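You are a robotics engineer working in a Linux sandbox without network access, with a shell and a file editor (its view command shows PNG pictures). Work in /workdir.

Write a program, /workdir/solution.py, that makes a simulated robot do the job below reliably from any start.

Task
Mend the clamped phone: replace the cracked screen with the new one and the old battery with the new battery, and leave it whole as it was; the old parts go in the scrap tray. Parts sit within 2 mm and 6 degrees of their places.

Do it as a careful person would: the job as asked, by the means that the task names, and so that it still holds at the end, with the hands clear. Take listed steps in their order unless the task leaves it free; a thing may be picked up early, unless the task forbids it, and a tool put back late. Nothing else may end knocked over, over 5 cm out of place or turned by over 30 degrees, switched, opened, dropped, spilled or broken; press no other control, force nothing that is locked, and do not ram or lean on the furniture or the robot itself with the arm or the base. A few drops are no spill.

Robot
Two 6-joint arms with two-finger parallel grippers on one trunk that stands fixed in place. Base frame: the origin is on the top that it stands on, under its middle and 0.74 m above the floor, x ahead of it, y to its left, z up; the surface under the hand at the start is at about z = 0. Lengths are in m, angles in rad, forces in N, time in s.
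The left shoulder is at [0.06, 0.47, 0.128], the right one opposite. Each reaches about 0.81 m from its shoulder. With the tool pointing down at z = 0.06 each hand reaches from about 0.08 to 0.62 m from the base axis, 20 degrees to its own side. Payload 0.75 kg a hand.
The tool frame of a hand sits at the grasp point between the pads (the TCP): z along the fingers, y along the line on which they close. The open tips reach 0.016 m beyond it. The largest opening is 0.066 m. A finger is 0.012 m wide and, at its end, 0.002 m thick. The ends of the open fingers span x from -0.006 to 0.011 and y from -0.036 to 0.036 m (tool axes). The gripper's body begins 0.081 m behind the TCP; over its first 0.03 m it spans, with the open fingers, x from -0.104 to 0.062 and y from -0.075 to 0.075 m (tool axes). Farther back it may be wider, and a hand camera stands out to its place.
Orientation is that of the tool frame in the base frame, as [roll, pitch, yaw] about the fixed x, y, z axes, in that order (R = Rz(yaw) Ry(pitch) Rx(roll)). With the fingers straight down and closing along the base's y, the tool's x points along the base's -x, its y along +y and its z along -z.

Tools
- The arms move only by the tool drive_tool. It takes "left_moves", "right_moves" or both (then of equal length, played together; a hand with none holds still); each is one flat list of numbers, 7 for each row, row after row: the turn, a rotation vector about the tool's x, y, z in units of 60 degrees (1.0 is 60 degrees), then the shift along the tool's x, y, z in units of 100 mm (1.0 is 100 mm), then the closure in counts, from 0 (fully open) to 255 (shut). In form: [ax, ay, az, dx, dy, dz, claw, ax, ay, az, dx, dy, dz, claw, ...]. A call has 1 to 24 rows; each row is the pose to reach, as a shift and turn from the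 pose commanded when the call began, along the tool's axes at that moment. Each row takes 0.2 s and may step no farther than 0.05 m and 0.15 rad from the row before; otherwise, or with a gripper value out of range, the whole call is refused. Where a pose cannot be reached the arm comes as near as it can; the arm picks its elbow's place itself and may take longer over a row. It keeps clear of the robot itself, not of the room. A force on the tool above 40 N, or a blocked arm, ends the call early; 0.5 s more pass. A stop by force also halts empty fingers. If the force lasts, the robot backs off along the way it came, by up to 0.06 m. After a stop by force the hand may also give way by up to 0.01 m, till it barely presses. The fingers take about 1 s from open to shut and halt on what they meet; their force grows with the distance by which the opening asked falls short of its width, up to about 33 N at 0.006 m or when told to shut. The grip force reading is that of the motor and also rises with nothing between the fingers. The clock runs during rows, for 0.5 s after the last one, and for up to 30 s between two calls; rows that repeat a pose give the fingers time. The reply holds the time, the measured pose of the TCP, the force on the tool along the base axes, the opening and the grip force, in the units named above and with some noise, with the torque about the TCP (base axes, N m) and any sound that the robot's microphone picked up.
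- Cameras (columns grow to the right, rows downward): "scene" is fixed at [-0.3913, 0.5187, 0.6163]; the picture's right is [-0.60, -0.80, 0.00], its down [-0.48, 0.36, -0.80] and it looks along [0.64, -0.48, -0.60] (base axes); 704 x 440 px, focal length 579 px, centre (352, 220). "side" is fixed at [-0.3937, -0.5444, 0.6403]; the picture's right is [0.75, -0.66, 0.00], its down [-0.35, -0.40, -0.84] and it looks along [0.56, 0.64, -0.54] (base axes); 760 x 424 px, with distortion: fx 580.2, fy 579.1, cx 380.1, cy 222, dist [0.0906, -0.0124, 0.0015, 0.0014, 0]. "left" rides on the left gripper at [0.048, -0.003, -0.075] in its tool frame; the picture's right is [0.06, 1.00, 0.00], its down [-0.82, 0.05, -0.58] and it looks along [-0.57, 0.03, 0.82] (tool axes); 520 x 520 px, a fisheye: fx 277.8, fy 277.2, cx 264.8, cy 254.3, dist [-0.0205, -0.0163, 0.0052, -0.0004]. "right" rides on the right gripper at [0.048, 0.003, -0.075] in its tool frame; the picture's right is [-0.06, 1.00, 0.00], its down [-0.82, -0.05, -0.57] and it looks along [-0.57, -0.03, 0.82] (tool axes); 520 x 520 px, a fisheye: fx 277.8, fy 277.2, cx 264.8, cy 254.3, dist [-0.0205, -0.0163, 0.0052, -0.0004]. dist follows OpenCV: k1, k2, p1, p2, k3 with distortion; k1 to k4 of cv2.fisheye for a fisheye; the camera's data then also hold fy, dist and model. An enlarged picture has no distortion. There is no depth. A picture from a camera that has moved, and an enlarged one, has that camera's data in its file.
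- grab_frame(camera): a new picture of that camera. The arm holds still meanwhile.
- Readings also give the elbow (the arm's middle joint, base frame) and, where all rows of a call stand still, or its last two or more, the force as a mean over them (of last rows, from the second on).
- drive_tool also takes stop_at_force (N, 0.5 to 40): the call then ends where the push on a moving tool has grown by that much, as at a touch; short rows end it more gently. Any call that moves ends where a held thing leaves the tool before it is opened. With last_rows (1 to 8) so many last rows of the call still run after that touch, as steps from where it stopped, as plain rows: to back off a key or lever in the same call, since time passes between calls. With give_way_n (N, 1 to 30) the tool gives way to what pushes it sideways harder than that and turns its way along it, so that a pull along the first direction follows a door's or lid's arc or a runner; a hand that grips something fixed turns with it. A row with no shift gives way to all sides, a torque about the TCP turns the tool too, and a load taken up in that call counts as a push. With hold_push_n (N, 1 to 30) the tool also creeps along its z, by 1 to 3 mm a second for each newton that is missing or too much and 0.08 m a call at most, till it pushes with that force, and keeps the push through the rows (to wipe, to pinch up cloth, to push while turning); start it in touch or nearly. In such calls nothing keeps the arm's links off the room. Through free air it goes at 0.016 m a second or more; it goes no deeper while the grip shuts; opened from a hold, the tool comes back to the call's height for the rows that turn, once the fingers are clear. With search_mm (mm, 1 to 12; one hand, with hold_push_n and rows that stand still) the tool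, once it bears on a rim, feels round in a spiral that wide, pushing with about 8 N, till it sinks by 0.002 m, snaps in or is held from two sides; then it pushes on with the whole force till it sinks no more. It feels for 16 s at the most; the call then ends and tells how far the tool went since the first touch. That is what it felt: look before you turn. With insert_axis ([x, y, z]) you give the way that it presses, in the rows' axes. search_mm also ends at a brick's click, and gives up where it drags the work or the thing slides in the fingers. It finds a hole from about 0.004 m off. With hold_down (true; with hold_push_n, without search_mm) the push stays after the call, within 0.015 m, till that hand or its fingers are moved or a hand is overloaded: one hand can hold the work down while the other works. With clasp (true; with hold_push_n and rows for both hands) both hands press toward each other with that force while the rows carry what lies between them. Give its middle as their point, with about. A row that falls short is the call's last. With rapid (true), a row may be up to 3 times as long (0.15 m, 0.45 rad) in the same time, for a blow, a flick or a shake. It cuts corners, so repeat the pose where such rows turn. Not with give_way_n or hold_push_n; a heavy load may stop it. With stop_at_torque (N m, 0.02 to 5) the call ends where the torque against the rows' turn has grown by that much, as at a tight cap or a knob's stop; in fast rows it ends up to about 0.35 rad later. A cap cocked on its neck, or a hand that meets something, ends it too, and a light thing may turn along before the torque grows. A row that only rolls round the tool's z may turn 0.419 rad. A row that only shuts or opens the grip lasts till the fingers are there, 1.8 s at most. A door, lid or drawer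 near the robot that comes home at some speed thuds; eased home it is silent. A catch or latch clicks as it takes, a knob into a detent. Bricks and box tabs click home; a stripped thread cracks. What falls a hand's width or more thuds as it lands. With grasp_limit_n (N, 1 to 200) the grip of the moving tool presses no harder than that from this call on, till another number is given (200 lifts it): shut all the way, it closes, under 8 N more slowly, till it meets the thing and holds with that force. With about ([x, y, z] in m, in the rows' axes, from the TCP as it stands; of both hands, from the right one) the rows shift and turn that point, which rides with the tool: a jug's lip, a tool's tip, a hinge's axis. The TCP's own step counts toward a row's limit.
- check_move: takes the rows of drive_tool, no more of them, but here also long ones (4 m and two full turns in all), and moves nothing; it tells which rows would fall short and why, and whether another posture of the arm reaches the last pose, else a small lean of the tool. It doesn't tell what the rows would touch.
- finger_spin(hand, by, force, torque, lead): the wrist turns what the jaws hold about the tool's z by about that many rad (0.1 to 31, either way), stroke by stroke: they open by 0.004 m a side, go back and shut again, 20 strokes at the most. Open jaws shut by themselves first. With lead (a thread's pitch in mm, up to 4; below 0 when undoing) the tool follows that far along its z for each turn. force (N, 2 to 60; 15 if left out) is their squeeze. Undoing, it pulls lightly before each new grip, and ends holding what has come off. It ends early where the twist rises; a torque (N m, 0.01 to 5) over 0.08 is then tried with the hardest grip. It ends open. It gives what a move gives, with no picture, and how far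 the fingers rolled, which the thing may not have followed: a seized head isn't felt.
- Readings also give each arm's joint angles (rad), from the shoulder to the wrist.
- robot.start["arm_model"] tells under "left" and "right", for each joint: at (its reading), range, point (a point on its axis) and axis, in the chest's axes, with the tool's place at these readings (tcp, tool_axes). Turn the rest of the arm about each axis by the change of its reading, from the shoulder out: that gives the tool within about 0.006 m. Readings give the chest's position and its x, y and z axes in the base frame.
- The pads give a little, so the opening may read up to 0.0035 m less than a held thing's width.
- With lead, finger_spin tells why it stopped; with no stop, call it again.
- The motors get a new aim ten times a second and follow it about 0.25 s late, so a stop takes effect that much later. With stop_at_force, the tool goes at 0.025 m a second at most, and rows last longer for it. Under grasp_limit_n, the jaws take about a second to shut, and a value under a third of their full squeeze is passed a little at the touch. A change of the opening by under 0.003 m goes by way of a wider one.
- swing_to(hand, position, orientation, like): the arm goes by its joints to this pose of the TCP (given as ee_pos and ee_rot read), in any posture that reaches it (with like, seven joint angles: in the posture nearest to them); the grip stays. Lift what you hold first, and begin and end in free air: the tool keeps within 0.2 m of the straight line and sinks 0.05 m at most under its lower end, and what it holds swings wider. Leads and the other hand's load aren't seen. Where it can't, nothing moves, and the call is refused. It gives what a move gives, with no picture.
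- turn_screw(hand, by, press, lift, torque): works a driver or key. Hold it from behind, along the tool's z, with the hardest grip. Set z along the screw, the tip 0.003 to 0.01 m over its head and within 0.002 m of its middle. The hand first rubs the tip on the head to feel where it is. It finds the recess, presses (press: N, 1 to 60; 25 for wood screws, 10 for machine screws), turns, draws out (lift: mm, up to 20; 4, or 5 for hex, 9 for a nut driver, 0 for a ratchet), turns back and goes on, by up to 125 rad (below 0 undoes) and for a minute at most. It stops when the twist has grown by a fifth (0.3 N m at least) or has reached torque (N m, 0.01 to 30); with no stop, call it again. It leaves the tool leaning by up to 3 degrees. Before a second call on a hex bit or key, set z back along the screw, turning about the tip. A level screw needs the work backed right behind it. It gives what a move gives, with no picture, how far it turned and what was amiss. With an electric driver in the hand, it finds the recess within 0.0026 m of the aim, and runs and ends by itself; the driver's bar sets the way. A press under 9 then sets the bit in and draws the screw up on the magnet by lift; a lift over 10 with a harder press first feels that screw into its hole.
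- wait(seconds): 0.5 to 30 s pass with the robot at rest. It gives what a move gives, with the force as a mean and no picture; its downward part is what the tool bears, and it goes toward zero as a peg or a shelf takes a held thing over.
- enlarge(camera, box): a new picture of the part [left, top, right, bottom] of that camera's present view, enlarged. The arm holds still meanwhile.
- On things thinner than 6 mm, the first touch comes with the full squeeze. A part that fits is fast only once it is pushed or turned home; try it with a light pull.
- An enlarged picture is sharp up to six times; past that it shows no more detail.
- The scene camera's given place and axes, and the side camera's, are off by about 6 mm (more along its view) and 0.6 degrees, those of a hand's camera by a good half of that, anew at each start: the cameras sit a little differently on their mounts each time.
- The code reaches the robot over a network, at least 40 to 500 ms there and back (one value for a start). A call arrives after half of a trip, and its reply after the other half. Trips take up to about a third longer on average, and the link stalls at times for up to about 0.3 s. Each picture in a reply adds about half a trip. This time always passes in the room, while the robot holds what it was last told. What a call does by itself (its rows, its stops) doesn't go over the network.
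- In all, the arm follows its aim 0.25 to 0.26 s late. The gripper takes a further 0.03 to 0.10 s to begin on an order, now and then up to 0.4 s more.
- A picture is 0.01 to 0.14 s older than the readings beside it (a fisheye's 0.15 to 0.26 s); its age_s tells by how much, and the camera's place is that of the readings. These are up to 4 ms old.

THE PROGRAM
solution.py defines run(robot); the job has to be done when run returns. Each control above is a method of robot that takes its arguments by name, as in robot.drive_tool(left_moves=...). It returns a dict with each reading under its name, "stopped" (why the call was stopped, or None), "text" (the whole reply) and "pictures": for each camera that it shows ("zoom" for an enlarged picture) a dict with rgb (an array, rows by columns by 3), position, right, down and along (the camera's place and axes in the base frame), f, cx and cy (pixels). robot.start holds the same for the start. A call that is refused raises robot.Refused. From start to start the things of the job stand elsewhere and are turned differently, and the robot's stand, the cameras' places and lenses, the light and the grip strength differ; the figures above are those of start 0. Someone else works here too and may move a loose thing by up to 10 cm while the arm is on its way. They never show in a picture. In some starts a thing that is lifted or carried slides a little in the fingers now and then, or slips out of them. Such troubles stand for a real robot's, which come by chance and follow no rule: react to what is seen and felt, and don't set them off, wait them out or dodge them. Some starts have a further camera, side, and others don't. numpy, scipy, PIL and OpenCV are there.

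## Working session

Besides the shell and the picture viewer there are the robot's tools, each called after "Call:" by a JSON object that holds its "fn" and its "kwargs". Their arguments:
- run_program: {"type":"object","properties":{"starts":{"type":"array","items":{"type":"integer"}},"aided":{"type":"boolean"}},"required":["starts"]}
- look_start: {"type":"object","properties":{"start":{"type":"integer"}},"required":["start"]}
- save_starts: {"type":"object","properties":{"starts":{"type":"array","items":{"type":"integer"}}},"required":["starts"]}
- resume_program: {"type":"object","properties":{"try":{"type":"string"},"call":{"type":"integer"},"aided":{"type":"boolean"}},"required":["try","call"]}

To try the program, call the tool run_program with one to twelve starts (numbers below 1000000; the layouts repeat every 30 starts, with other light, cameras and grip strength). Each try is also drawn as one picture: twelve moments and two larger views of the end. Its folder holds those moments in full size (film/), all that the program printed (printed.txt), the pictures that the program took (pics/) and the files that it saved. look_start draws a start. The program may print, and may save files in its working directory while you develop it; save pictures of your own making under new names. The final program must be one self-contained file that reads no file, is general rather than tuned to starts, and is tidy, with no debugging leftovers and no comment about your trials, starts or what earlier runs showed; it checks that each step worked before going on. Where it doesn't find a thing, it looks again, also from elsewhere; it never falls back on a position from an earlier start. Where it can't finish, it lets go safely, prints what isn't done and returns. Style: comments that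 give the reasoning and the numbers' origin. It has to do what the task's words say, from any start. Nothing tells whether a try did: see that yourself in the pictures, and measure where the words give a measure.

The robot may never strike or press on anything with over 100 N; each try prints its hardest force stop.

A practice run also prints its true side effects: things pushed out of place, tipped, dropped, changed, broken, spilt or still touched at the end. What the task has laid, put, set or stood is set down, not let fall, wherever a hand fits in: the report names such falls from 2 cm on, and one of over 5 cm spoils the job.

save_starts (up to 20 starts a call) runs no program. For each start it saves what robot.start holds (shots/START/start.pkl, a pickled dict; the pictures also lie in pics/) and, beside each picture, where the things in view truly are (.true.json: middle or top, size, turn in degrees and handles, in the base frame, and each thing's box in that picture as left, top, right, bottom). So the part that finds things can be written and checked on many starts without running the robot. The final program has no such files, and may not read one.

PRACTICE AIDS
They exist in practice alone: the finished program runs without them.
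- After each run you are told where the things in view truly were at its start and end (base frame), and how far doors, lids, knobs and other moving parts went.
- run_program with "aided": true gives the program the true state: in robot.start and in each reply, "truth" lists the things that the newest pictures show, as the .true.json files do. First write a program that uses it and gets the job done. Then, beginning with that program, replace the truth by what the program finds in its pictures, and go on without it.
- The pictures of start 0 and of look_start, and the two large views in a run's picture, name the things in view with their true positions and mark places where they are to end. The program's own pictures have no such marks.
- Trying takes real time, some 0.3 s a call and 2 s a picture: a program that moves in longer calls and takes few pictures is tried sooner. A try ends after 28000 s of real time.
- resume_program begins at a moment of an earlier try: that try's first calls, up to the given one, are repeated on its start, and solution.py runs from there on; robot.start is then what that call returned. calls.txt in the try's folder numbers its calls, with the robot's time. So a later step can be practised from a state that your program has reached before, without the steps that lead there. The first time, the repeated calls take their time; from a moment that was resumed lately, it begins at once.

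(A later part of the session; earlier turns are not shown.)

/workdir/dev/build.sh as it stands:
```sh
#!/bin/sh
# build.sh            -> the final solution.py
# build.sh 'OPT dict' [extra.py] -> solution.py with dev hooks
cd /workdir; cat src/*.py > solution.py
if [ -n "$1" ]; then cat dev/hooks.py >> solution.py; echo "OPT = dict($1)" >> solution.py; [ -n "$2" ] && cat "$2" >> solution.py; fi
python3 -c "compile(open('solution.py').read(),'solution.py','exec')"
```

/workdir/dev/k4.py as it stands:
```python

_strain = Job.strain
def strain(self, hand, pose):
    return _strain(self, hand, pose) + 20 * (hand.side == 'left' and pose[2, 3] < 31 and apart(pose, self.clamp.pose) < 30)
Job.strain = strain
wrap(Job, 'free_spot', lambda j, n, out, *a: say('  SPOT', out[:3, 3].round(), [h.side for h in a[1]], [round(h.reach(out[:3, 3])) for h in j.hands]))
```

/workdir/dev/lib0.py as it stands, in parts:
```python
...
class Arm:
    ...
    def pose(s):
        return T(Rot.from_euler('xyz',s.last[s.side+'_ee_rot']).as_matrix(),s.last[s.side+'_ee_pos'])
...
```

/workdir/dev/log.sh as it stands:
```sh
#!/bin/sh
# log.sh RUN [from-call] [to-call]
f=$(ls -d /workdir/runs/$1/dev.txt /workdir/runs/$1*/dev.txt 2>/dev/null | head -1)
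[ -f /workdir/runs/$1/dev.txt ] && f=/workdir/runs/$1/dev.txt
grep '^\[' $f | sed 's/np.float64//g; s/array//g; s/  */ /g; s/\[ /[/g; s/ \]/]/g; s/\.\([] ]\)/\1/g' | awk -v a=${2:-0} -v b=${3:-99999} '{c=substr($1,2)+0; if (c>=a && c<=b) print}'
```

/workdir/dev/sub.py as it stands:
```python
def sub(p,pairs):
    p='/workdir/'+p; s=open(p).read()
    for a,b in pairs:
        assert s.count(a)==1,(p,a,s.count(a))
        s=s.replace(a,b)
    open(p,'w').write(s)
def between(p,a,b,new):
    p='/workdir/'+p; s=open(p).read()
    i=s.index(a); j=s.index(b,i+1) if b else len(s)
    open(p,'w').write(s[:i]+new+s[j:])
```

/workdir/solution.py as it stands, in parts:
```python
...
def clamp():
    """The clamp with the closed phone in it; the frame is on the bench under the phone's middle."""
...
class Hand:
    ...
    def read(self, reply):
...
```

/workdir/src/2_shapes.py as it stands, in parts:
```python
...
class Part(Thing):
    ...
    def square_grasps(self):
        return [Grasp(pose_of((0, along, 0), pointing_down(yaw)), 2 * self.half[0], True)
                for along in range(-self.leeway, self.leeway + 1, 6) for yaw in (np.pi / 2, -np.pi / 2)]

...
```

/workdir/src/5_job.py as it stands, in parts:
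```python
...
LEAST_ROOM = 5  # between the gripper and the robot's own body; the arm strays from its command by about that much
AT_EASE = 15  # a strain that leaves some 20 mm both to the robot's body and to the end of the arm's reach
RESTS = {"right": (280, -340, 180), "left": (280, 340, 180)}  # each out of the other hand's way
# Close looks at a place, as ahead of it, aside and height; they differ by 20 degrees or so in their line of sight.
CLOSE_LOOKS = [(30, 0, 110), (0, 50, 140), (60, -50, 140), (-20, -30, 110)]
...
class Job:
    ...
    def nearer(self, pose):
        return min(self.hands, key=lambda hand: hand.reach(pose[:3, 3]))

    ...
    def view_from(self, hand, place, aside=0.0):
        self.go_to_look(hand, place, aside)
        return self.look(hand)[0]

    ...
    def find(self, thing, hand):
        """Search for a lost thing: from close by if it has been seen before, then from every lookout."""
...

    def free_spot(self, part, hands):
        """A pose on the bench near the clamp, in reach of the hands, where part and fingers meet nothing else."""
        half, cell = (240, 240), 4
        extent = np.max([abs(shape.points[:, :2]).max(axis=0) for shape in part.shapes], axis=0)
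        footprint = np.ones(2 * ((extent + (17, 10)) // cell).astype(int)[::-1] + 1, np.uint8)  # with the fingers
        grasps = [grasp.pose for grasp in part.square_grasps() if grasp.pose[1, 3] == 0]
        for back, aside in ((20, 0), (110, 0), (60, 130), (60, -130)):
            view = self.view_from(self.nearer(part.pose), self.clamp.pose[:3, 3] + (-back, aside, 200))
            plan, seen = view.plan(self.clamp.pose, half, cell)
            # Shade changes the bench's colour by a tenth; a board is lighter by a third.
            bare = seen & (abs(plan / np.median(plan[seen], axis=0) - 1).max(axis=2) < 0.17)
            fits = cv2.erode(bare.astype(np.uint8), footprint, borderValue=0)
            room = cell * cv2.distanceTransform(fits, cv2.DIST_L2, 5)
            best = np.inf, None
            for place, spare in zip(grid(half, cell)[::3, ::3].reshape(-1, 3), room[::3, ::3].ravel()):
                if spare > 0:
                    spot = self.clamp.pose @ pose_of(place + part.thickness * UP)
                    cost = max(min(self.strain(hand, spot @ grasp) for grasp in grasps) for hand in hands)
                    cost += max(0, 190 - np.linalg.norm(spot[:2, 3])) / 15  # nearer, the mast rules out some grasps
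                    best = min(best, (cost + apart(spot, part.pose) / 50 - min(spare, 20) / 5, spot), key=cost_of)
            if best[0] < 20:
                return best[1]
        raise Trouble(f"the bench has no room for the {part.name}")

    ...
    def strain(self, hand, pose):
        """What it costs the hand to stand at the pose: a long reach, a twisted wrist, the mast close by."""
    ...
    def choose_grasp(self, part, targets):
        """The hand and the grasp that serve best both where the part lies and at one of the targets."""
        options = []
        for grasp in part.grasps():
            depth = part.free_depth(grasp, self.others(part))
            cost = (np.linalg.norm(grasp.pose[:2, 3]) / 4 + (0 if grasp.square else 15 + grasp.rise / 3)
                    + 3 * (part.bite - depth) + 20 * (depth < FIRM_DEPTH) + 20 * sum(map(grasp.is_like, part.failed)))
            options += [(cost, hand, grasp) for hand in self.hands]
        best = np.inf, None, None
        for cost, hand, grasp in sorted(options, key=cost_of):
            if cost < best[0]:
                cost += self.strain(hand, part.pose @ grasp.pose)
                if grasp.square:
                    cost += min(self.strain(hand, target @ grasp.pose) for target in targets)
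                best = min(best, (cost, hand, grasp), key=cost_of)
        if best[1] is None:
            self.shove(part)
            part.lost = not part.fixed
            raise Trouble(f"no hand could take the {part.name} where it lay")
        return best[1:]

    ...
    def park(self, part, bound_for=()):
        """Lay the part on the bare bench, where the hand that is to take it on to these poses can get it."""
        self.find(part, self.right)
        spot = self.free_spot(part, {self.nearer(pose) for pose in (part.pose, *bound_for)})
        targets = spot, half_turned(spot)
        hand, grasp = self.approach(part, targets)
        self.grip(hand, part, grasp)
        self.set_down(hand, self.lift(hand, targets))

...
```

```bash
cd /workdir; cat > /tmp/e.py <<'EOF'
exec(open('/workdir/dev/sub.py').read())
sub('src/5_job.py',[
('''AT_EASE = 15  # a strain that leaves some 20 mm both to the robot's body and to the end of the arm's reach
''','''AT_EASE = 15  # a strain that leaves some 20 mm both to the robot's body and to the end of the arm's reach
DETOUR = 20  # the strain from which on it is better to lay a part on the bench and take it anew
'''),
('''    def free_spot(self, part, hands):
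        """A pose on the bench near the clamp, in reach of the hands, where part and fingers meet nothing else."""
        half, cell = (240, 240), 4
''','''    def free_spot(self, part, bound_for):
        """A pose on the bench where part and fingers meet nothing else, and from where it can go on to these poses."""
        def least_strain(hand, poses):
            return min((self.strain(hand, pose @ grasp) for pose, grasp in product(poses, grasps)), default=0)

        half, cell, giver = (240, 240), 4, self.nearer(part.pose)
'''),
('''        for back, aside in ((20, 0), (110, 0), (60, 130), (60, -130)):
            view = self.view_from(self.nearer(part.pose), self.clamp.pose[:3, 3] + (-back, aside, 200))
''','''        hands = [giver] if least_strain(giver, bound_for) < DETOUR else self.hands
        for back, aside in ((20, 0), (110, 0), (60, 130), (60, -130)):
            view = self.view_from(giver, self.clamp.pose[:3, 3] + (-back, aside, 200))
'''),
('''cost = max(min(self.strain(hand, spot @ grasp) for grasp in grasps) for hand in hands)''','''cost = max(least_strain(hand, [spot]) for hand in hands)'''),
('''(0 if grasp.square else 15 + grasp.rise / 3)''','''(0 if grasp.square else DETOUR + grasp.rise / 3)'''),
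('''        """Lay the part on the bare bench, where the hand that is to take it on to these poses can get it."""
        self.find(part, self.right)
        spot = self.free_spot(part, {self.nearer(pose) for pose in (part.pose, *bound_for)})
''','''        """Lay the part on the bare bench, where a hand can get it that reaches one of the poses it is bound for."""
        self.find(part, self.right)
        spot = self.free_spot(part, bound_for)
'''),
])
EOF
python3 /tmp/e.py; dev/build.sh; awk 'length>120' solution.py; cat src/3_vision.py
```

```text
# ------------------------------------------------------------------------------------------ vision
# Agreement is the share of a thing's edges that the pictures bear out. Glare and shadow may hide a third
# of a true outline, and among clutter a chance one may match half. So a thing counts as SEEN where it is
# expected, as FOUND elsewhere, and as SURE when no further look is needed.

SEEN, FOUND, SURE = 0.5, 0.65, 0.9


def camera_pose(picture):
    """The camera's pose as the arm's readings give it."""
    axes = [picture["right"], picture["down"], picture["along"]]
    return pose_of(1000 * np.array(picture["position"]), rotation_from(axes))


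class View:
    """A picture from a hand's camera, whole (a fisheye) or enlarged, and that camera's pose."""

    def __init__(self, picture, pose):
        self.pose = pose
        self.fisheye = picture["dist"] if picture.get("model") == "fisheye" else None
        self.focal = np.array([picture["f"], picture.get("fy", picture["f"])])
        # The given centre counts from a pixel's corner; these shifts make both kinds of picture agree.
        self.centre = np.array([picture["cx"], picture["cy"]]) - (0.3 if self.fisheye is None else 0.65)
        rgb = picture["rgb"].astype(np.float32) / 255
        self.soft = cv2.GaussianBlur(rgb, (0, 0), 0.8)
        self.light = rgb ** 2.2
        self.clear = np.zeros(rgb.shape[:2], np.uint8)
        self.clear[4:-4, 4:-4] = 1
        if self.fisheye is not None:
            rows, columns = np.indices(self.clear.shape)
            self.clear[np.hypot(columns - self.centre[0], rows - self.centre[1]) > 282] = 0  # the lens's rim

    def project(self, points):
        local = carry(inverse(self.pose), points)
        if self.fisheye is None:
            return local[..., :2] / np.maximum(local[..., 2:], 1.0) * self.focal + self.centre
        angle = np.arctan2(np.linalg.norm(local[..., :2], axis=-1), local[..., 2])
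        radius = angle * np.polyval([*self.fisheye[::-1], 1], angle ** 2)
        return unit(local[..., :2]) * radius[..., None] * self.focal + self.centre

    def shows(self, pixels):
        rows, columns = self.clear.shape
        pixels = np.clip(pixels, 0, (columns - 1, rows - 1)).astype(int)
        return self.clear[pixels[..., 1], pixels[..., 0]] > 0

    def blank_fingers(self, tip, opening):
        """Rule out the fingers and all of the gripper beyond them."""
        covered = np.zeros_like(self.clear)
        for side in (1, -1):
            near, first, second, far = finger_corners(opening, side)
            ring = [first, second, far + 0.6 * (far - second), far + (10, 40 * side, -30),
                    near + 0.7 * (near - first), first]
            edge = np.concatenate([np.linspace(a, b, 12) for a, b in zip(ring, ring[1:])])
            cv2.fillPoly(covered, [np.clip(self.project(carry(tip, edge)), -3000, 3000).astype(np.int32)], 1)
        rim = 2 * int(self.focal[0] / 70) + 1  # 4 fisheye pixels
        self.clear[cv2.dilate(covered, np.ones((rim, rim), np.uint8)) > 0] = 0

    def plan(self, pose, half, cell):
        """The pose's xy plane as seen from straight above (rows along y), and where it is in sight."""
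        pixels = self.project(carry(pose, grid(half, cell)))
        return sample(self.soft, pixels), self.shows(pixels)


def sample(image, pixels):
    flat = pixels.astype(np.float32).reshape(len(pixels), -1, 2)
    values = cv2.remap(image, flat, None, cv2.INTER_LINEAR, borderMode=cv2.BORDER_REPLICATE)
    return values.reshape(*pixels.shape[:-1], -1)


def toned(steps, tones):
    """How well colour steps agree with the edges' tones; never below 0, as glare can reverse a true edge."""
    return np.maximum(np.sum(steps * tones[..., :3], axis=-1), np.linalg.norm(steps, axis=-1) * tones[..., 3])


class Edges:
    """The points of a thing's edges that a view should show, if the thing is at the given pose."""

    def __init__(self, view, thing, pose, covers):
        self.view = view
        eye = carry(inverse(pose), view.pose[:3, 3])
        found = []
        for number, shape in enumerate(thing.shapes):
            if shape.tone is not None:
                points, along = shape.outline(eye)
                seen = view.shows(view.project(carry(pose, points)))
                for other in thing.shapes:
                    if other is not shape:
                        seen &= ~other.hides(eye, points)
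                found.append((points, along, np.tile(shape.tone, (len(seen), 1)), np.full(len(seen), number), seen))
        points, *found, seen = map(np.concatenate, zip(*found))
        for cover in covers:
            if apart(cover.pose, pose) < np.linalg.norm(cover.half) + np.linalg.norm(thing.half) + 30:
                into = inverse(cover.pose) @ pose
                line = carry(into, eye), carry(into, points)
                seen &= ~cover.solids[0].crowds(*line, 4 * np.linalg.norm(line[0]) / view.focal[0])  # 4 pixels
                for solid in cover.solids:
                    seen &= ~solid.hides(*line)
        self.points, along, self.tones, self.owners = (values[seen] for values in (points, *found))
        self.pixels = view.project(carry(pose, self.points))
        self.along = unit(view.project(carry(pose, self.points + 0.1 * along)) - self.pixels)
        self.across = self.along[:, ::-1] * (-1, 1)
        self.found, self.strength = self.pixels, np.zeros(len(self.points))

    def seek(self, reach):
        """Find the picture's own edge within reach pixels across each point."""
        if not len(self.points):
            return self
        steps = np.arange(-reach - 3, reach + 3.1, 0.5)
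        strips = (self.pixels[:, None, None] + steps[:, None, None] * self.across[:, None, None]
                  + np.array([-2, 0, 2])[:, None] * self.along[:, None, None])
        colour = sample(self.view.soft, strips).mean(axis=2)
        change, steps = colour[:, 4:] - colour[:, :-4], steps[2:-2]
        fit = toned(change, self.tones[:, None])
        peak = (fit >= np.roll(fit, 1, axis=1)) & (fit > np.roll(fit, -1, axis=1)) & (abs(steps) <= reach)
        best = np.argmax(peak * np.sqrt(fit) * np.exp(-0.5 * (steps / reach) ** 2), axis=1)
        chosen = np.arange(len(best)), best
        # Grain makes steps of about 0.008; one of 0.04 is surely an edge.
        self.strength = peak[chosen] * np.clip((fit[chosen] - 0.008) / 0.03, 0, 1)
        # The lens blurs light, not grey values, so the edge is the centroid of the slope in linear light.
        light = sample(self.view.light, strips).mean(axis=2)
        slope = np.maximum(np.sum((light[:, 3:-1] - light[:, 1:-3]) * change[chosen][:, None], axis=2), 0)
        place = steps[best]
        for _ in range(3):
            weight = slope ** 2 * np.exp(-0.5 * ((steps - place[:, None]) / 1.3) ** 2)
            place = (weight @ steps + 1e-15 * place) / (weight.sum(axis=1) + 1e-15)
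        self.found = self.pixels + place[:, None] * self.across
        return self

    def misses(self, pose):
        return np.sum((self.view.project(carry(pose, self.points)) - self.found) * self.across, axis=1)


def fit(views, thing, pose, expected, spread, reaches, covers=()):
    """Refine the pose till the thing's edges lie on those of the pictures.

    spread (shift and turn, or all six of their parts) says how far it is likely to be from the expected
    pose; that settles what the pictures leave open. Edges that disagree with the rest lose their weight.
    """
    stiffness = np.repeat(spread, 6 // len(spread)) ** -2.0
    probes = np.diag([0.01] * 3 + [1e-4] * 3)
    for reach in reaches:
        edges = [Edges(view, thing, pose, covers).seek(reach) for view in views]
        strength = np.concatenate([e.strength for e in edges])
        for round_ in range(1, 5):
            misses, *moved = (np.concatenate([e.misses(p) for e in edges])
                              for p in [pose] + [nudged(pose, probe) for probe in probes])
            slopes = (np.transpose(moved) - misses[:, None]) / probes.diagonal()
            weight = strength / (1 + (misses / max(0.5, reach / 2 / round_)) ** 2) ** 2
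            pose = nudged(pose, -np.linalg.solve(slopes.T @ (slopes * weight[:, None]) + np.diag(stiffness),
                                                 slopes.T @ (weight * misses) + stiffness * offset(pose, expected)))
    return pose


def agreement(views, thing, pose, covers=()):
    """The share of the thing's edges that the pictures bear out.

    For a thing that may have moved, and so be mistaken, it is little more than that of a telling shape.
    """
    edges = [Edges(view, thing, pose, covers).seek(2) for view in views]
    good = np.concatenate([(abs(e.misses(pose)) < 1.2) & (e.strength > 0.2) for e in edges])
    owners = np.concatenate([e.owners for e in edges])
    if len(good) < 25:
        return 0.0
    shares = [good[owners == k].mean() + 0.2 for k, shape in enumerate(thing.shapes)
              if shape.telling and not thing.fixed and np.sum(owners == k) >= 8]
    return min([good.mean()] + shares)


def slide(view, thing, pose, span, covers=()):
    """Shift the pose in its own plane, by up to span, to where the edges agree best."""
    edges = Edges(view, thing, pose, covers)
    if len(edges.points) < 10:
        return pose
    soft = cv2.GaussianBlur(view.soft, (0, 0), 1.6)
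    steps = np.linspace(-span, span, 25)
    shifts = np.stack(np.meshgrid(steps, steps, [0.0]), axis=-1).reshape(-1, 3)
    pixels = view.project(carry(pose, edges.points + shifts[:, None]))
    change = sample(soft, pixels + 1.5 * edges.across) - sample(soft, pixels - 1.5 * edges.across)
    score = np.mean(np.tanh(toned(change, edges.tones) / 0.06) * view.shows(pixels), axis=1)
    return pose @ pose_of(shifts[np.argmax(score)])


def follow(views, thing, expected, spread, covers=()):
    """The thing's pose near the expected one, and its agreement. The first view is the fisheye's.

    A fit can lock on to a neighbouring edge. So it looks no farther than the spread calls for, and
    a wide one starts both as expected and from the best shift.
    """
    if max(spread) < 1:
        pose = fit(views, thing, expected, expected, spread, (4, 3, 2), covers)
        return pose, agreement(views, thing, pose, covers)
    results = []
    for pose in (expected, slide(views[0], thing, expected, 3 * max(spread), covers)):
        pose = fit(views[:1], thing, pose, expected, spread, (7, 5, 3, 2), covers)
        if len(views) > 1:
            pose = fit(views, thing, pose, expected, spread, (6, 4, 3, 2), covers)
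        results.append((pose, agreement(views, thing, pose, covers)))
    return max(results, key=score_of)


def edge_votes(view, place, cells, cell, tone):
    """For 24 directions, how much each cell of a level square looks like an edge that faces that way."""
    plan, seen = view.plan(pose_of(place), [cells * cell] * 2, cell)
    plan = cv2.GaussianBlur(plan, (0, 0), 1.1)
    by_x, by_y = cv2.Sobel(plan, -1, 1, 0, scale=0.35), cv2.Sobel(plan, -1, 0, 1, scale=0.35)
    seen = cv2.erode(seen.astype(np.uint8), np.ones((3, 3), np.uint8))
    return [np.tanh(toned(by_x * np.cos(a) + by_y * np.sin(a), tone) / 0.05).astype(np.float32) * seen
            for a in np.arange(24) * np.pi / 12]


def outline_scores(view, thing, place, radius, span):
    """Try the thing's top outlines, lying level, at every spot within radius of the place and yaw within the span.

    Gives each spot's best score and yaw, and the distance between spots.
    """
    cell = np.clip(max(thing.half) / 22, 0.8, 4.5)
    shapes = [shape for shape in thing.shapes if shape.tone is not None]
    extent = max(np.linalg.norm(shape.points[:, :2], axis=1).max() for shape in shapes)
    inner, border = round(radius / cell), int(extent / cell) + 1
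    votes = [edge_votes(view, place + shape.high[2] * UP, inner + border, cell, shape.tone) for shape in shapes]
    size = 2 * inner + 1
    best, best_yaw = np.full((size, size), -np.inf), np.zeros((size, size))
    for yaw in np.arange(*span, 1.5 * cell / extent):
        score = np.zeros((size, size), np.float32)
        for shape, maps in zip(shapes, votes):
            stride = max(1, len(shape.points) // 30)
            points = np.round(shape.points[::stride] @ turn(yaw * UP).T / cell).astype(int) + border
            facing = np.arctan2(shape.normals[::stride, 1], shape.normals[::stride, 0]) + yaw
            for (x, y, _), k in zip(points, np.round(facing * 12 / np.pi).astype(int) % 24):
                score += maps[k][y:y + size, x:x + size] / len(points)
        best_yaw[score > best] = yaw
        best = np.maximum(best, score)
    return best, best_yaw, cell


def search(view, thing, place, radius, covers, yaw=None):
    """The thing's likeliest pose within radius of the place, at about this yaw if one is given, and its agreement."""
    span = (0, np.pi if thing.symmetric else 2 * np.pi) if yaw is None else (yaw - 0.1, yaw + 0.11)
    scores, yaws, cell = outline_scores(view, thing, place, radius, span)
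    best = None, 0.0
    for _ in range(16):
        row, column = np.unravel_index(np.argmax(scores), scores.shape)
        scores[max(0, row - 7):row + 8, max(0, column - 7):column + 8] = -np.inf
        spot = (np.array([column, row]) - len(scores) // 2) * cell
        for start in thing.starts(view, pose_of(place + np.r_[spot, 0], turn(yaws[row, column] * UP)), covers):
            pose = fit([view], thing, start, start, (8.0, 0.06), (7, 5, 4, 3, 2), covers)
            score = agreement([view], thing, pose, covers)
            if 0.3 < score < 0.95:  # a side may have caught on a shadow; a wider pass frees it
                again = fit([view], thing, pose, start, (8.0, 0.06), (10, 8, 6, 4, 3, 2), covers)
                pose, score = max((pose, score), (again, agreement([view], thing, again, covers)), key=score_of)
            # The leaflet's pictures of the parts fit only at a wrong height or slant, and a thing that
            # is mostly out of sight can't be told from others.
            if (score > best[1] and abs(pose[2, 3] - place[2]) < 30 and tilt(pose) < tilt(start) + 0.3
                    and in_sight(view, thing, pose) > 0.45 and thing.may_be_at(view, pose, covers)):
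                best = pose, score
        if best[1] > SURE or np.isinf(scores).all():
            break
    return best


def search_jointly(views, thing, place, radius, heights, covers):
    """The pose that several views from different sides bear out best, and its mean agreement.

    Among clutter one view alone may favour a chance outline, and it tells little of a thing's tilt.
    """
    best = None, 0.0
    for view, height in product(views, heights):
        guess, _ = search(view, thing, np.r_[place, height], radius, covers)
        if guess is not None:
            pose = fit(views, thing, guess, guess, (8.0, 0.2), (10, 7, 5, 4, 3, 2), covers)
            # Each view's own pose may be off by a mm or two.
            own = [fit([each], thing, pose, pose, (2, 0.015), (5, 4, 3, 2), covers) for each in views]
            score = np.mean([agreement([each], thing, seen, covers) for each, seen in zip(views, own)])
            if score > best[1] and thing.may_be_at(view, pose, covers):
                best = pose, score
        if best[1] > 0.85:
            break
    return best


def in_sight(view, thing, pose):
    """The share that is in the picture of the least visible of the thing's outline and telling shapes."""
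    shapes = [shape for k, shape in enumerate(thing.shapes) if shape.telling or k == 0]
    return min(view.shows(view.project(carry(pose, shape.points))).mean() for shape in shapes)
```

```bash
cd /workdir; cat > /tmp/e.py <<'EOF'
exec(open('/workdir/dev/sub.py').read())
between('src/5_job.py','    def free_spot(self','        for back, aside in ((20','''    def free_spot(self, part, bound_for):
        """A pose on the bench where part and fingers meet nothing else, and from where it can go on to these poses."""
        half, cell = (240, 240), 4
        extent = np.max([abs(shape.points[:, :2]).max(axis=0) for shape in part.shapes], axis=0)
        footprint = np.ones(2 * ((extent + (17, 10)) // cell).astype(int)[::-1] + 1, np.uint8)  # with the fingers
        grasps = [grasp.pose for grasp in part.square_grasps() if grasp.pose[1, 3] == 0]

        def least_strain(hand, poses):
            return min((self.strain(hand, pose @ grasp) for pose, grasp in product(poses, grasps)), default=0)

        giver = self.nearer(part.pose)
        hands = [giver] if least_strain(giver, bound_for) < DETOUR else self.hands
''')
EOF
cat dev/sub.py; python3 /tmp/e.py; sed -n 246,278p src/5_job.py
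```

```text
def sub(p,pairs):
    p='/workdir/'+p; s=open(p).read()
    for a,b in pairs:
        assert s.count(a)==1,(p,a,s.count(a))
        s=s.replace(a,b)
    open(p,'w').write(s)
def between(p,a,b,new):
    p='/workdir/'+p; s=open(p).read()
    i=s.index(a); j=s.index(b,i+1) if b else len(s)
    open(p,'w').write(s[:i]+new+s[j:])
        for part in (self.coil, self.bracket, self.old_battery):
            self.take_as_seated(part)

    def free_spot(self, part, bound_for):
        """A pose on the bench where part and fingers meet nothing else, and from where it can go on to these poses."""
        half, cell = (240, 240), 4
        extent = np.max([abs(shape.points[:, :2]).max(axis=0) for shape in part.shapes], axis=0)
        footprint = np.ones(2 * ((extent + (17, 10)) // cell).astype(int)[::-1] + 1, np.uint8)  # with the fingers
        grasps = [grasp.pose for grasp in part.square_grasps() if grasp.pose[1, 3] == 0]

        def least_strain(hand, poses):
            return min((self.strain(hand, pose @ grasp) for pose, grasp in product(poses, grasps)), default=0)

        giver = self.nearer(part.pose)
        hands = [giver] if least_strain(giver, bound_for) < DETOUR else self.hands
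        for back, aside in ((20, 0), (110, 0), (60, 130), (60, -130)):
            view = self.view_from(giver, self.clamp.pose[:3, 3] + (-back, aside, 200))
            plan, seen = view.plan(self.clamp.pose, half, cell)
            # Shade changes the bench's colour by a tenth; a board is lighter by a third.
            bare = seen & (abs(plan / np.median(plan[seen], axis=0) - 1).max(axis=2) < 0.17)
            fits = cv2.erode(bare.astype(np.uint8), footprint, borderValue=0)
            room = cell * cv2.distanceTransform(fits, cv2.DIST_L2, 5)
            best = np.inf, None
            for place, spare in zip(grid(half, cell)[::3, ::3].reshape(-1, 3), room[::3, ::3].ravel()):
                if spare > 0:
                    spot = self.clamp.pose @ pose_of(place + part.thickness * UP)
                    cost = max(least_strain(hand, [spot]) for hand in hands)
                    cost += max(0, 190 - np.linalg.norm(spot[:2, 3])) / 15  # nearer, the mast rules out some grasps
                    best = min(best, (cost + apart(spot, part.pose) / 50 - min(spare, 20) / 5, spot), key=cost_of)
            if best[0] < 20:
                return best[1]
        raise Trouble(f"the bench has no room for the {part.name}")
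```

```bash
cd /workdir; sed -i 's/\[h.side for h in a\[1\]\], //' dev/k4.py; dev/build.sh "draw=1,draw_below=0.8,more=0,auto=['060_start89/state6_218','060_start88/state6_262','060_start95/state6_207','056_start82/state6_212']" dev/k4.py
```

```text
(no output)
```

Call:
{"fn": "resume_program", "kwargs": {"try": "060_start95", "call": 207, "aided": true}}

```text
start 95: the program ran to its end; ended at 460 s after 122 calls; force stops 0; side effects: none; picture: runs/065_start95/film.png
truly, at the start (base frame, m): new battery middle [0.258, 0.192, 0.014], turned -90.0 degrees; new screen middle [0.101, 0.057, 0.005], turned -99.0 degrees; cracked screen middle [0.293, -0.04, 0.027], turned -90.0 degrees; scrap top [0.318, -0.285, 0.004], turned -90.0 degrees; scrap tray middle [0.318, -0.285, 0.012], turned -90.0 degrees; parts board middle [0.217, 0.194, 0.006], turned -90.0 degrees; parts board middle [0.433, -0.04, 0.006], turned -90.0 degrees; leaflet middle [0.625, -0.04, 0.133], turned -87.0 degrees; earpiece middle [0.325, 0.47, 0.007], turned -90.0 degrees; key mat middle [0.261, 0.475, 0.015], turned -90.0 degrees
truly, at the end (base frame, m): new battery middle [0.293, -0.045, 0.023], turned -90.0 degrees; connector bracket middle [0.198, -0.026, 0.002], turned -91.0 degrees; coil plate middle [0.198, -0.102, 0.002], turned -90.0 degrees; new screen middle [0.101, 0.057, 0.005], turned -99.0 degrees; cracked screen middle [0.297, -0.283, 0.007], turned -90.0 degrees; old battery middle [0.353, -0.279, 0.006], turned -90.0 degrees; scrap top [0.318, -0.285, 0.004], turned -90.0 degrees; scrap tray middle [0.318, -0.285, 0.012], turned -90.0 degrees; key mat middle [0.261, 0.475, 0.015], turned -90.0 degrees; earpiece middle [0.325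, 0.47, 0.007], turned -90.0 degrees; parts board middle [0.217, 0.194, 0.006], turned -90.0 degrees; parts board middle [0.323, 0.515, 0.006], turned -90.0 degrees; front shell middle [0.386, 0.515, 0.011], turned -90.0 degrees; display window middle [0.325, 0.555, 0.013], turned -90.0 degrees; small display middle [0.261, 0.56, 0.014], turned -90.0 degrees; parts board middle [0.433, -0.04, 0.006], turned -90.0 degrees
/workdir/runs/060_start95/state6_207.pkl 0.009622163851180612
The phone is mended.
329 END cpu 9
```

```bash
cd /workdir; dev/log.sh 065_start95 | grep -v 'follow\|settle\|hold' | cut -c1-160 | head -60
```

```text
[207 0.0] ==== STEP 6 put in the new battery
[207 0.0] off_seat 240.41
[207 0.0] grasp new battery left UPRIGHT at [0 -0] width 34.0 rise 0.5 depth 4.0
[208 288.5] glide right [317 -315 115] j6 -0.94 [-0.61 -0.35 0.16] [0.2 -0.1 0.1]
[209 293.1] glide right [313 -311 115] j6 0.57 [-0.65 0.12 0.16] [-0.1 -0.1 -0.2]
[210 295.3] glide right [280 -340 180] j6 0.58 [0.41 0.72 1.95] [0.1 0.2 -0]
[211 297.8] glide left [269 263 111] j6 0.56 [1.06 0.92 0.36] [-0.1 -0.1 -0]
[212 301.6] glide left [272 266 111] j6 -0.58 [0.15 0.37 -0.37] [0 -0.3 -0.1]
[213 304.0] glide left [259 184 42] j6 -0.57 [-0.72 0.19 -0.68] [-0.2 -0.1 0.1]
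[214 305.4] open left 40.04189787684431 -> 40.0 0.0
[217 306.4] grasp new battery left UPRIGHT at [0 -0] width 34.0 rise 0.4 depth 4.0
[218 309.8] glide left [258 94 121] j6 -0.57 [-0 -0.94 0.18] [0.2 0.1 -0.1]
[219 314.9] glide left [254 89 121] j6 1.19 [-0.16 0.87 -0.13] [0.2 -0.2 -0]
[220 317.5] glide left [257 5 200] j6 1.19 [0.24 1.13 -0.21] [-0.2 0 0.1]
[223 319.6] SPOT [212 41 4] [534, 455]
[223 319.6] grasp new battery left square at [0 0] width 34.0 rise 0.0 depth 4.0
[224 323.3] glide left [259 97 121] j6 1.19 [-0.15 -0.44 -0.3] [0.1 -0.1 0]
[225 328.4] glide left [264 101 121] j6 -0.57 [0.54 -0.9 0.56] [0.1 -0.1 -0.3]
[226 331.0] glide left [261 187 42] j6 -0.57 [-0.32 -0.46 0.54] [0 0.2 0.1]
[227 332.0] open left 40.0 -> 40.0 0.0
[230 333.1] grasp new battery left square at [0 0] width 34.0 rise 0.0 depth 4.0
[231 335.4] glide left [260 189 23] j6 -0.58 [0.65 -0.1 0.19] [-0 -0.1 0.2]
[240 342.9] touch left 1 [-0.25 0.23 -0.31] [-0.2 -0.1 -0]
[244 345.6] open left 0 -> 32.8 22.7
[245 349.6] glide left [260 189 46] j6 -0.58 [0.25 -0.07 1.46] [0.1 0.1 -0]
[250 355.2] glide left [212 41 42] j6 -0.30 [0.47 -1.68 0.13] [0.1 0.3 0.2]
[255 360.3] glide left [212 41 6] j6 -0.30 [1.71 -1.17 -0.78] [0 0.3 0.1]
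[256 361.9] touch left 1 [0.45 0.08 -0.28] [-0 0 -0]
[257 363.3] open left 40.0 -> 40.0 0.0
[258 366.2] glide left [212 40 50] j6 -0.30 [-1.31 0.17 0.89] [-0.1 -0.3 0.1]
[262 368.3] grasp new battery right square at [0 0] width 34.0 rise 0.0 depth 4.0
[263 372.1] glide left [245 190 115] j6 -0.30 [0.1 0.51 0.55] [0 0 0]
[264 375.3] glide left [242 187 115] j6 0.55 [0.09 0.41 0.36] [-0 0.1 0.3]
[265 378.3] glide left [280 340 180] j6 0.55 [1 0.78 0.75] [0 0.1 0]
[266 381.8] glide right [247 -151 110] j6 0.58 [1.83 -0.84 1.41] [0 0.1 0.1]
[267 385.0] glide right [249 -153 110] j6 -0.24 [0.11 0.07 1.72] [-0.1 0.1 0.2]
[268 388.5] glide right [213 41 42] j6 -0.24 [2.35 -0.63 0.42] [-0.2 0.3 0.2]
[269 389.5] open right 40.0 -> 39.6 0.0
[276 394.9] grasp new battery right square at [0 0] width 34.0 rise 0.0 depth 4.0
[277 397.5] glide right [212 37 11] j6 -0.23 [0.66 -0.6 2.14] [-0 0.2 -0]
[288 407.7] touch right 1 [1.5 0.73 0.2] [-0 0 -0.2]
[296 414.8] open right 0 -> 33.0 22.1
[297 419.4] glide right [212 37 46] j6 -0.23 [1.71 1.24 -0.36] [0 0.1 0.1]
[303 425.8] glide right [297 -54 43] j6 -0.47 [0.74 -0.41 -0.3] [0.2 -0.1 0.1]
[320 443.7] push 3 tip [-0.63 -12.15 21.72] [[-0.5, -1.6, 2.8] 33.0
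[321 445.5] open right 40.0 -> 39.9 0.0
[322 447.9] glide right [296 -54 50] j6 -0.46 [-0.25 0.16 0.99] [0.1 -0.2 0.1]
[326 450.1] off_seat 0.65
[326 450.1] errors [([-20., 10., -15., 9., 33., -53]), ([-42., -24., 26., 96., -20., -30])] shortfall [[[0.6, 1.0, -3.8, -0.4, 0.5, 0.0], [-0.7, 0.4, -0.6, 0.1,
[327 453.8] glide right [287 -197 115] j6 -0.46 [-1.69 0.13 -0.87] [0.1 -0.1 -0.3]
[328 457.4] glide right [284 -195 115] j6 0.57 [0.1 1.07 -0.68] [-0.2 -0.1 -0.2]
[329 460.4] glide right [280 -340 180] j6 0.57 [-1.69 0.14 -0.48] [-0.2 -0.3 0]
[329 460.4] END cpu 9
```

```bash
cd /workdir; dev/build.sh; awk 'length>120' solution.py; cp -r src dev/src_066
```

```text
(no output)
```

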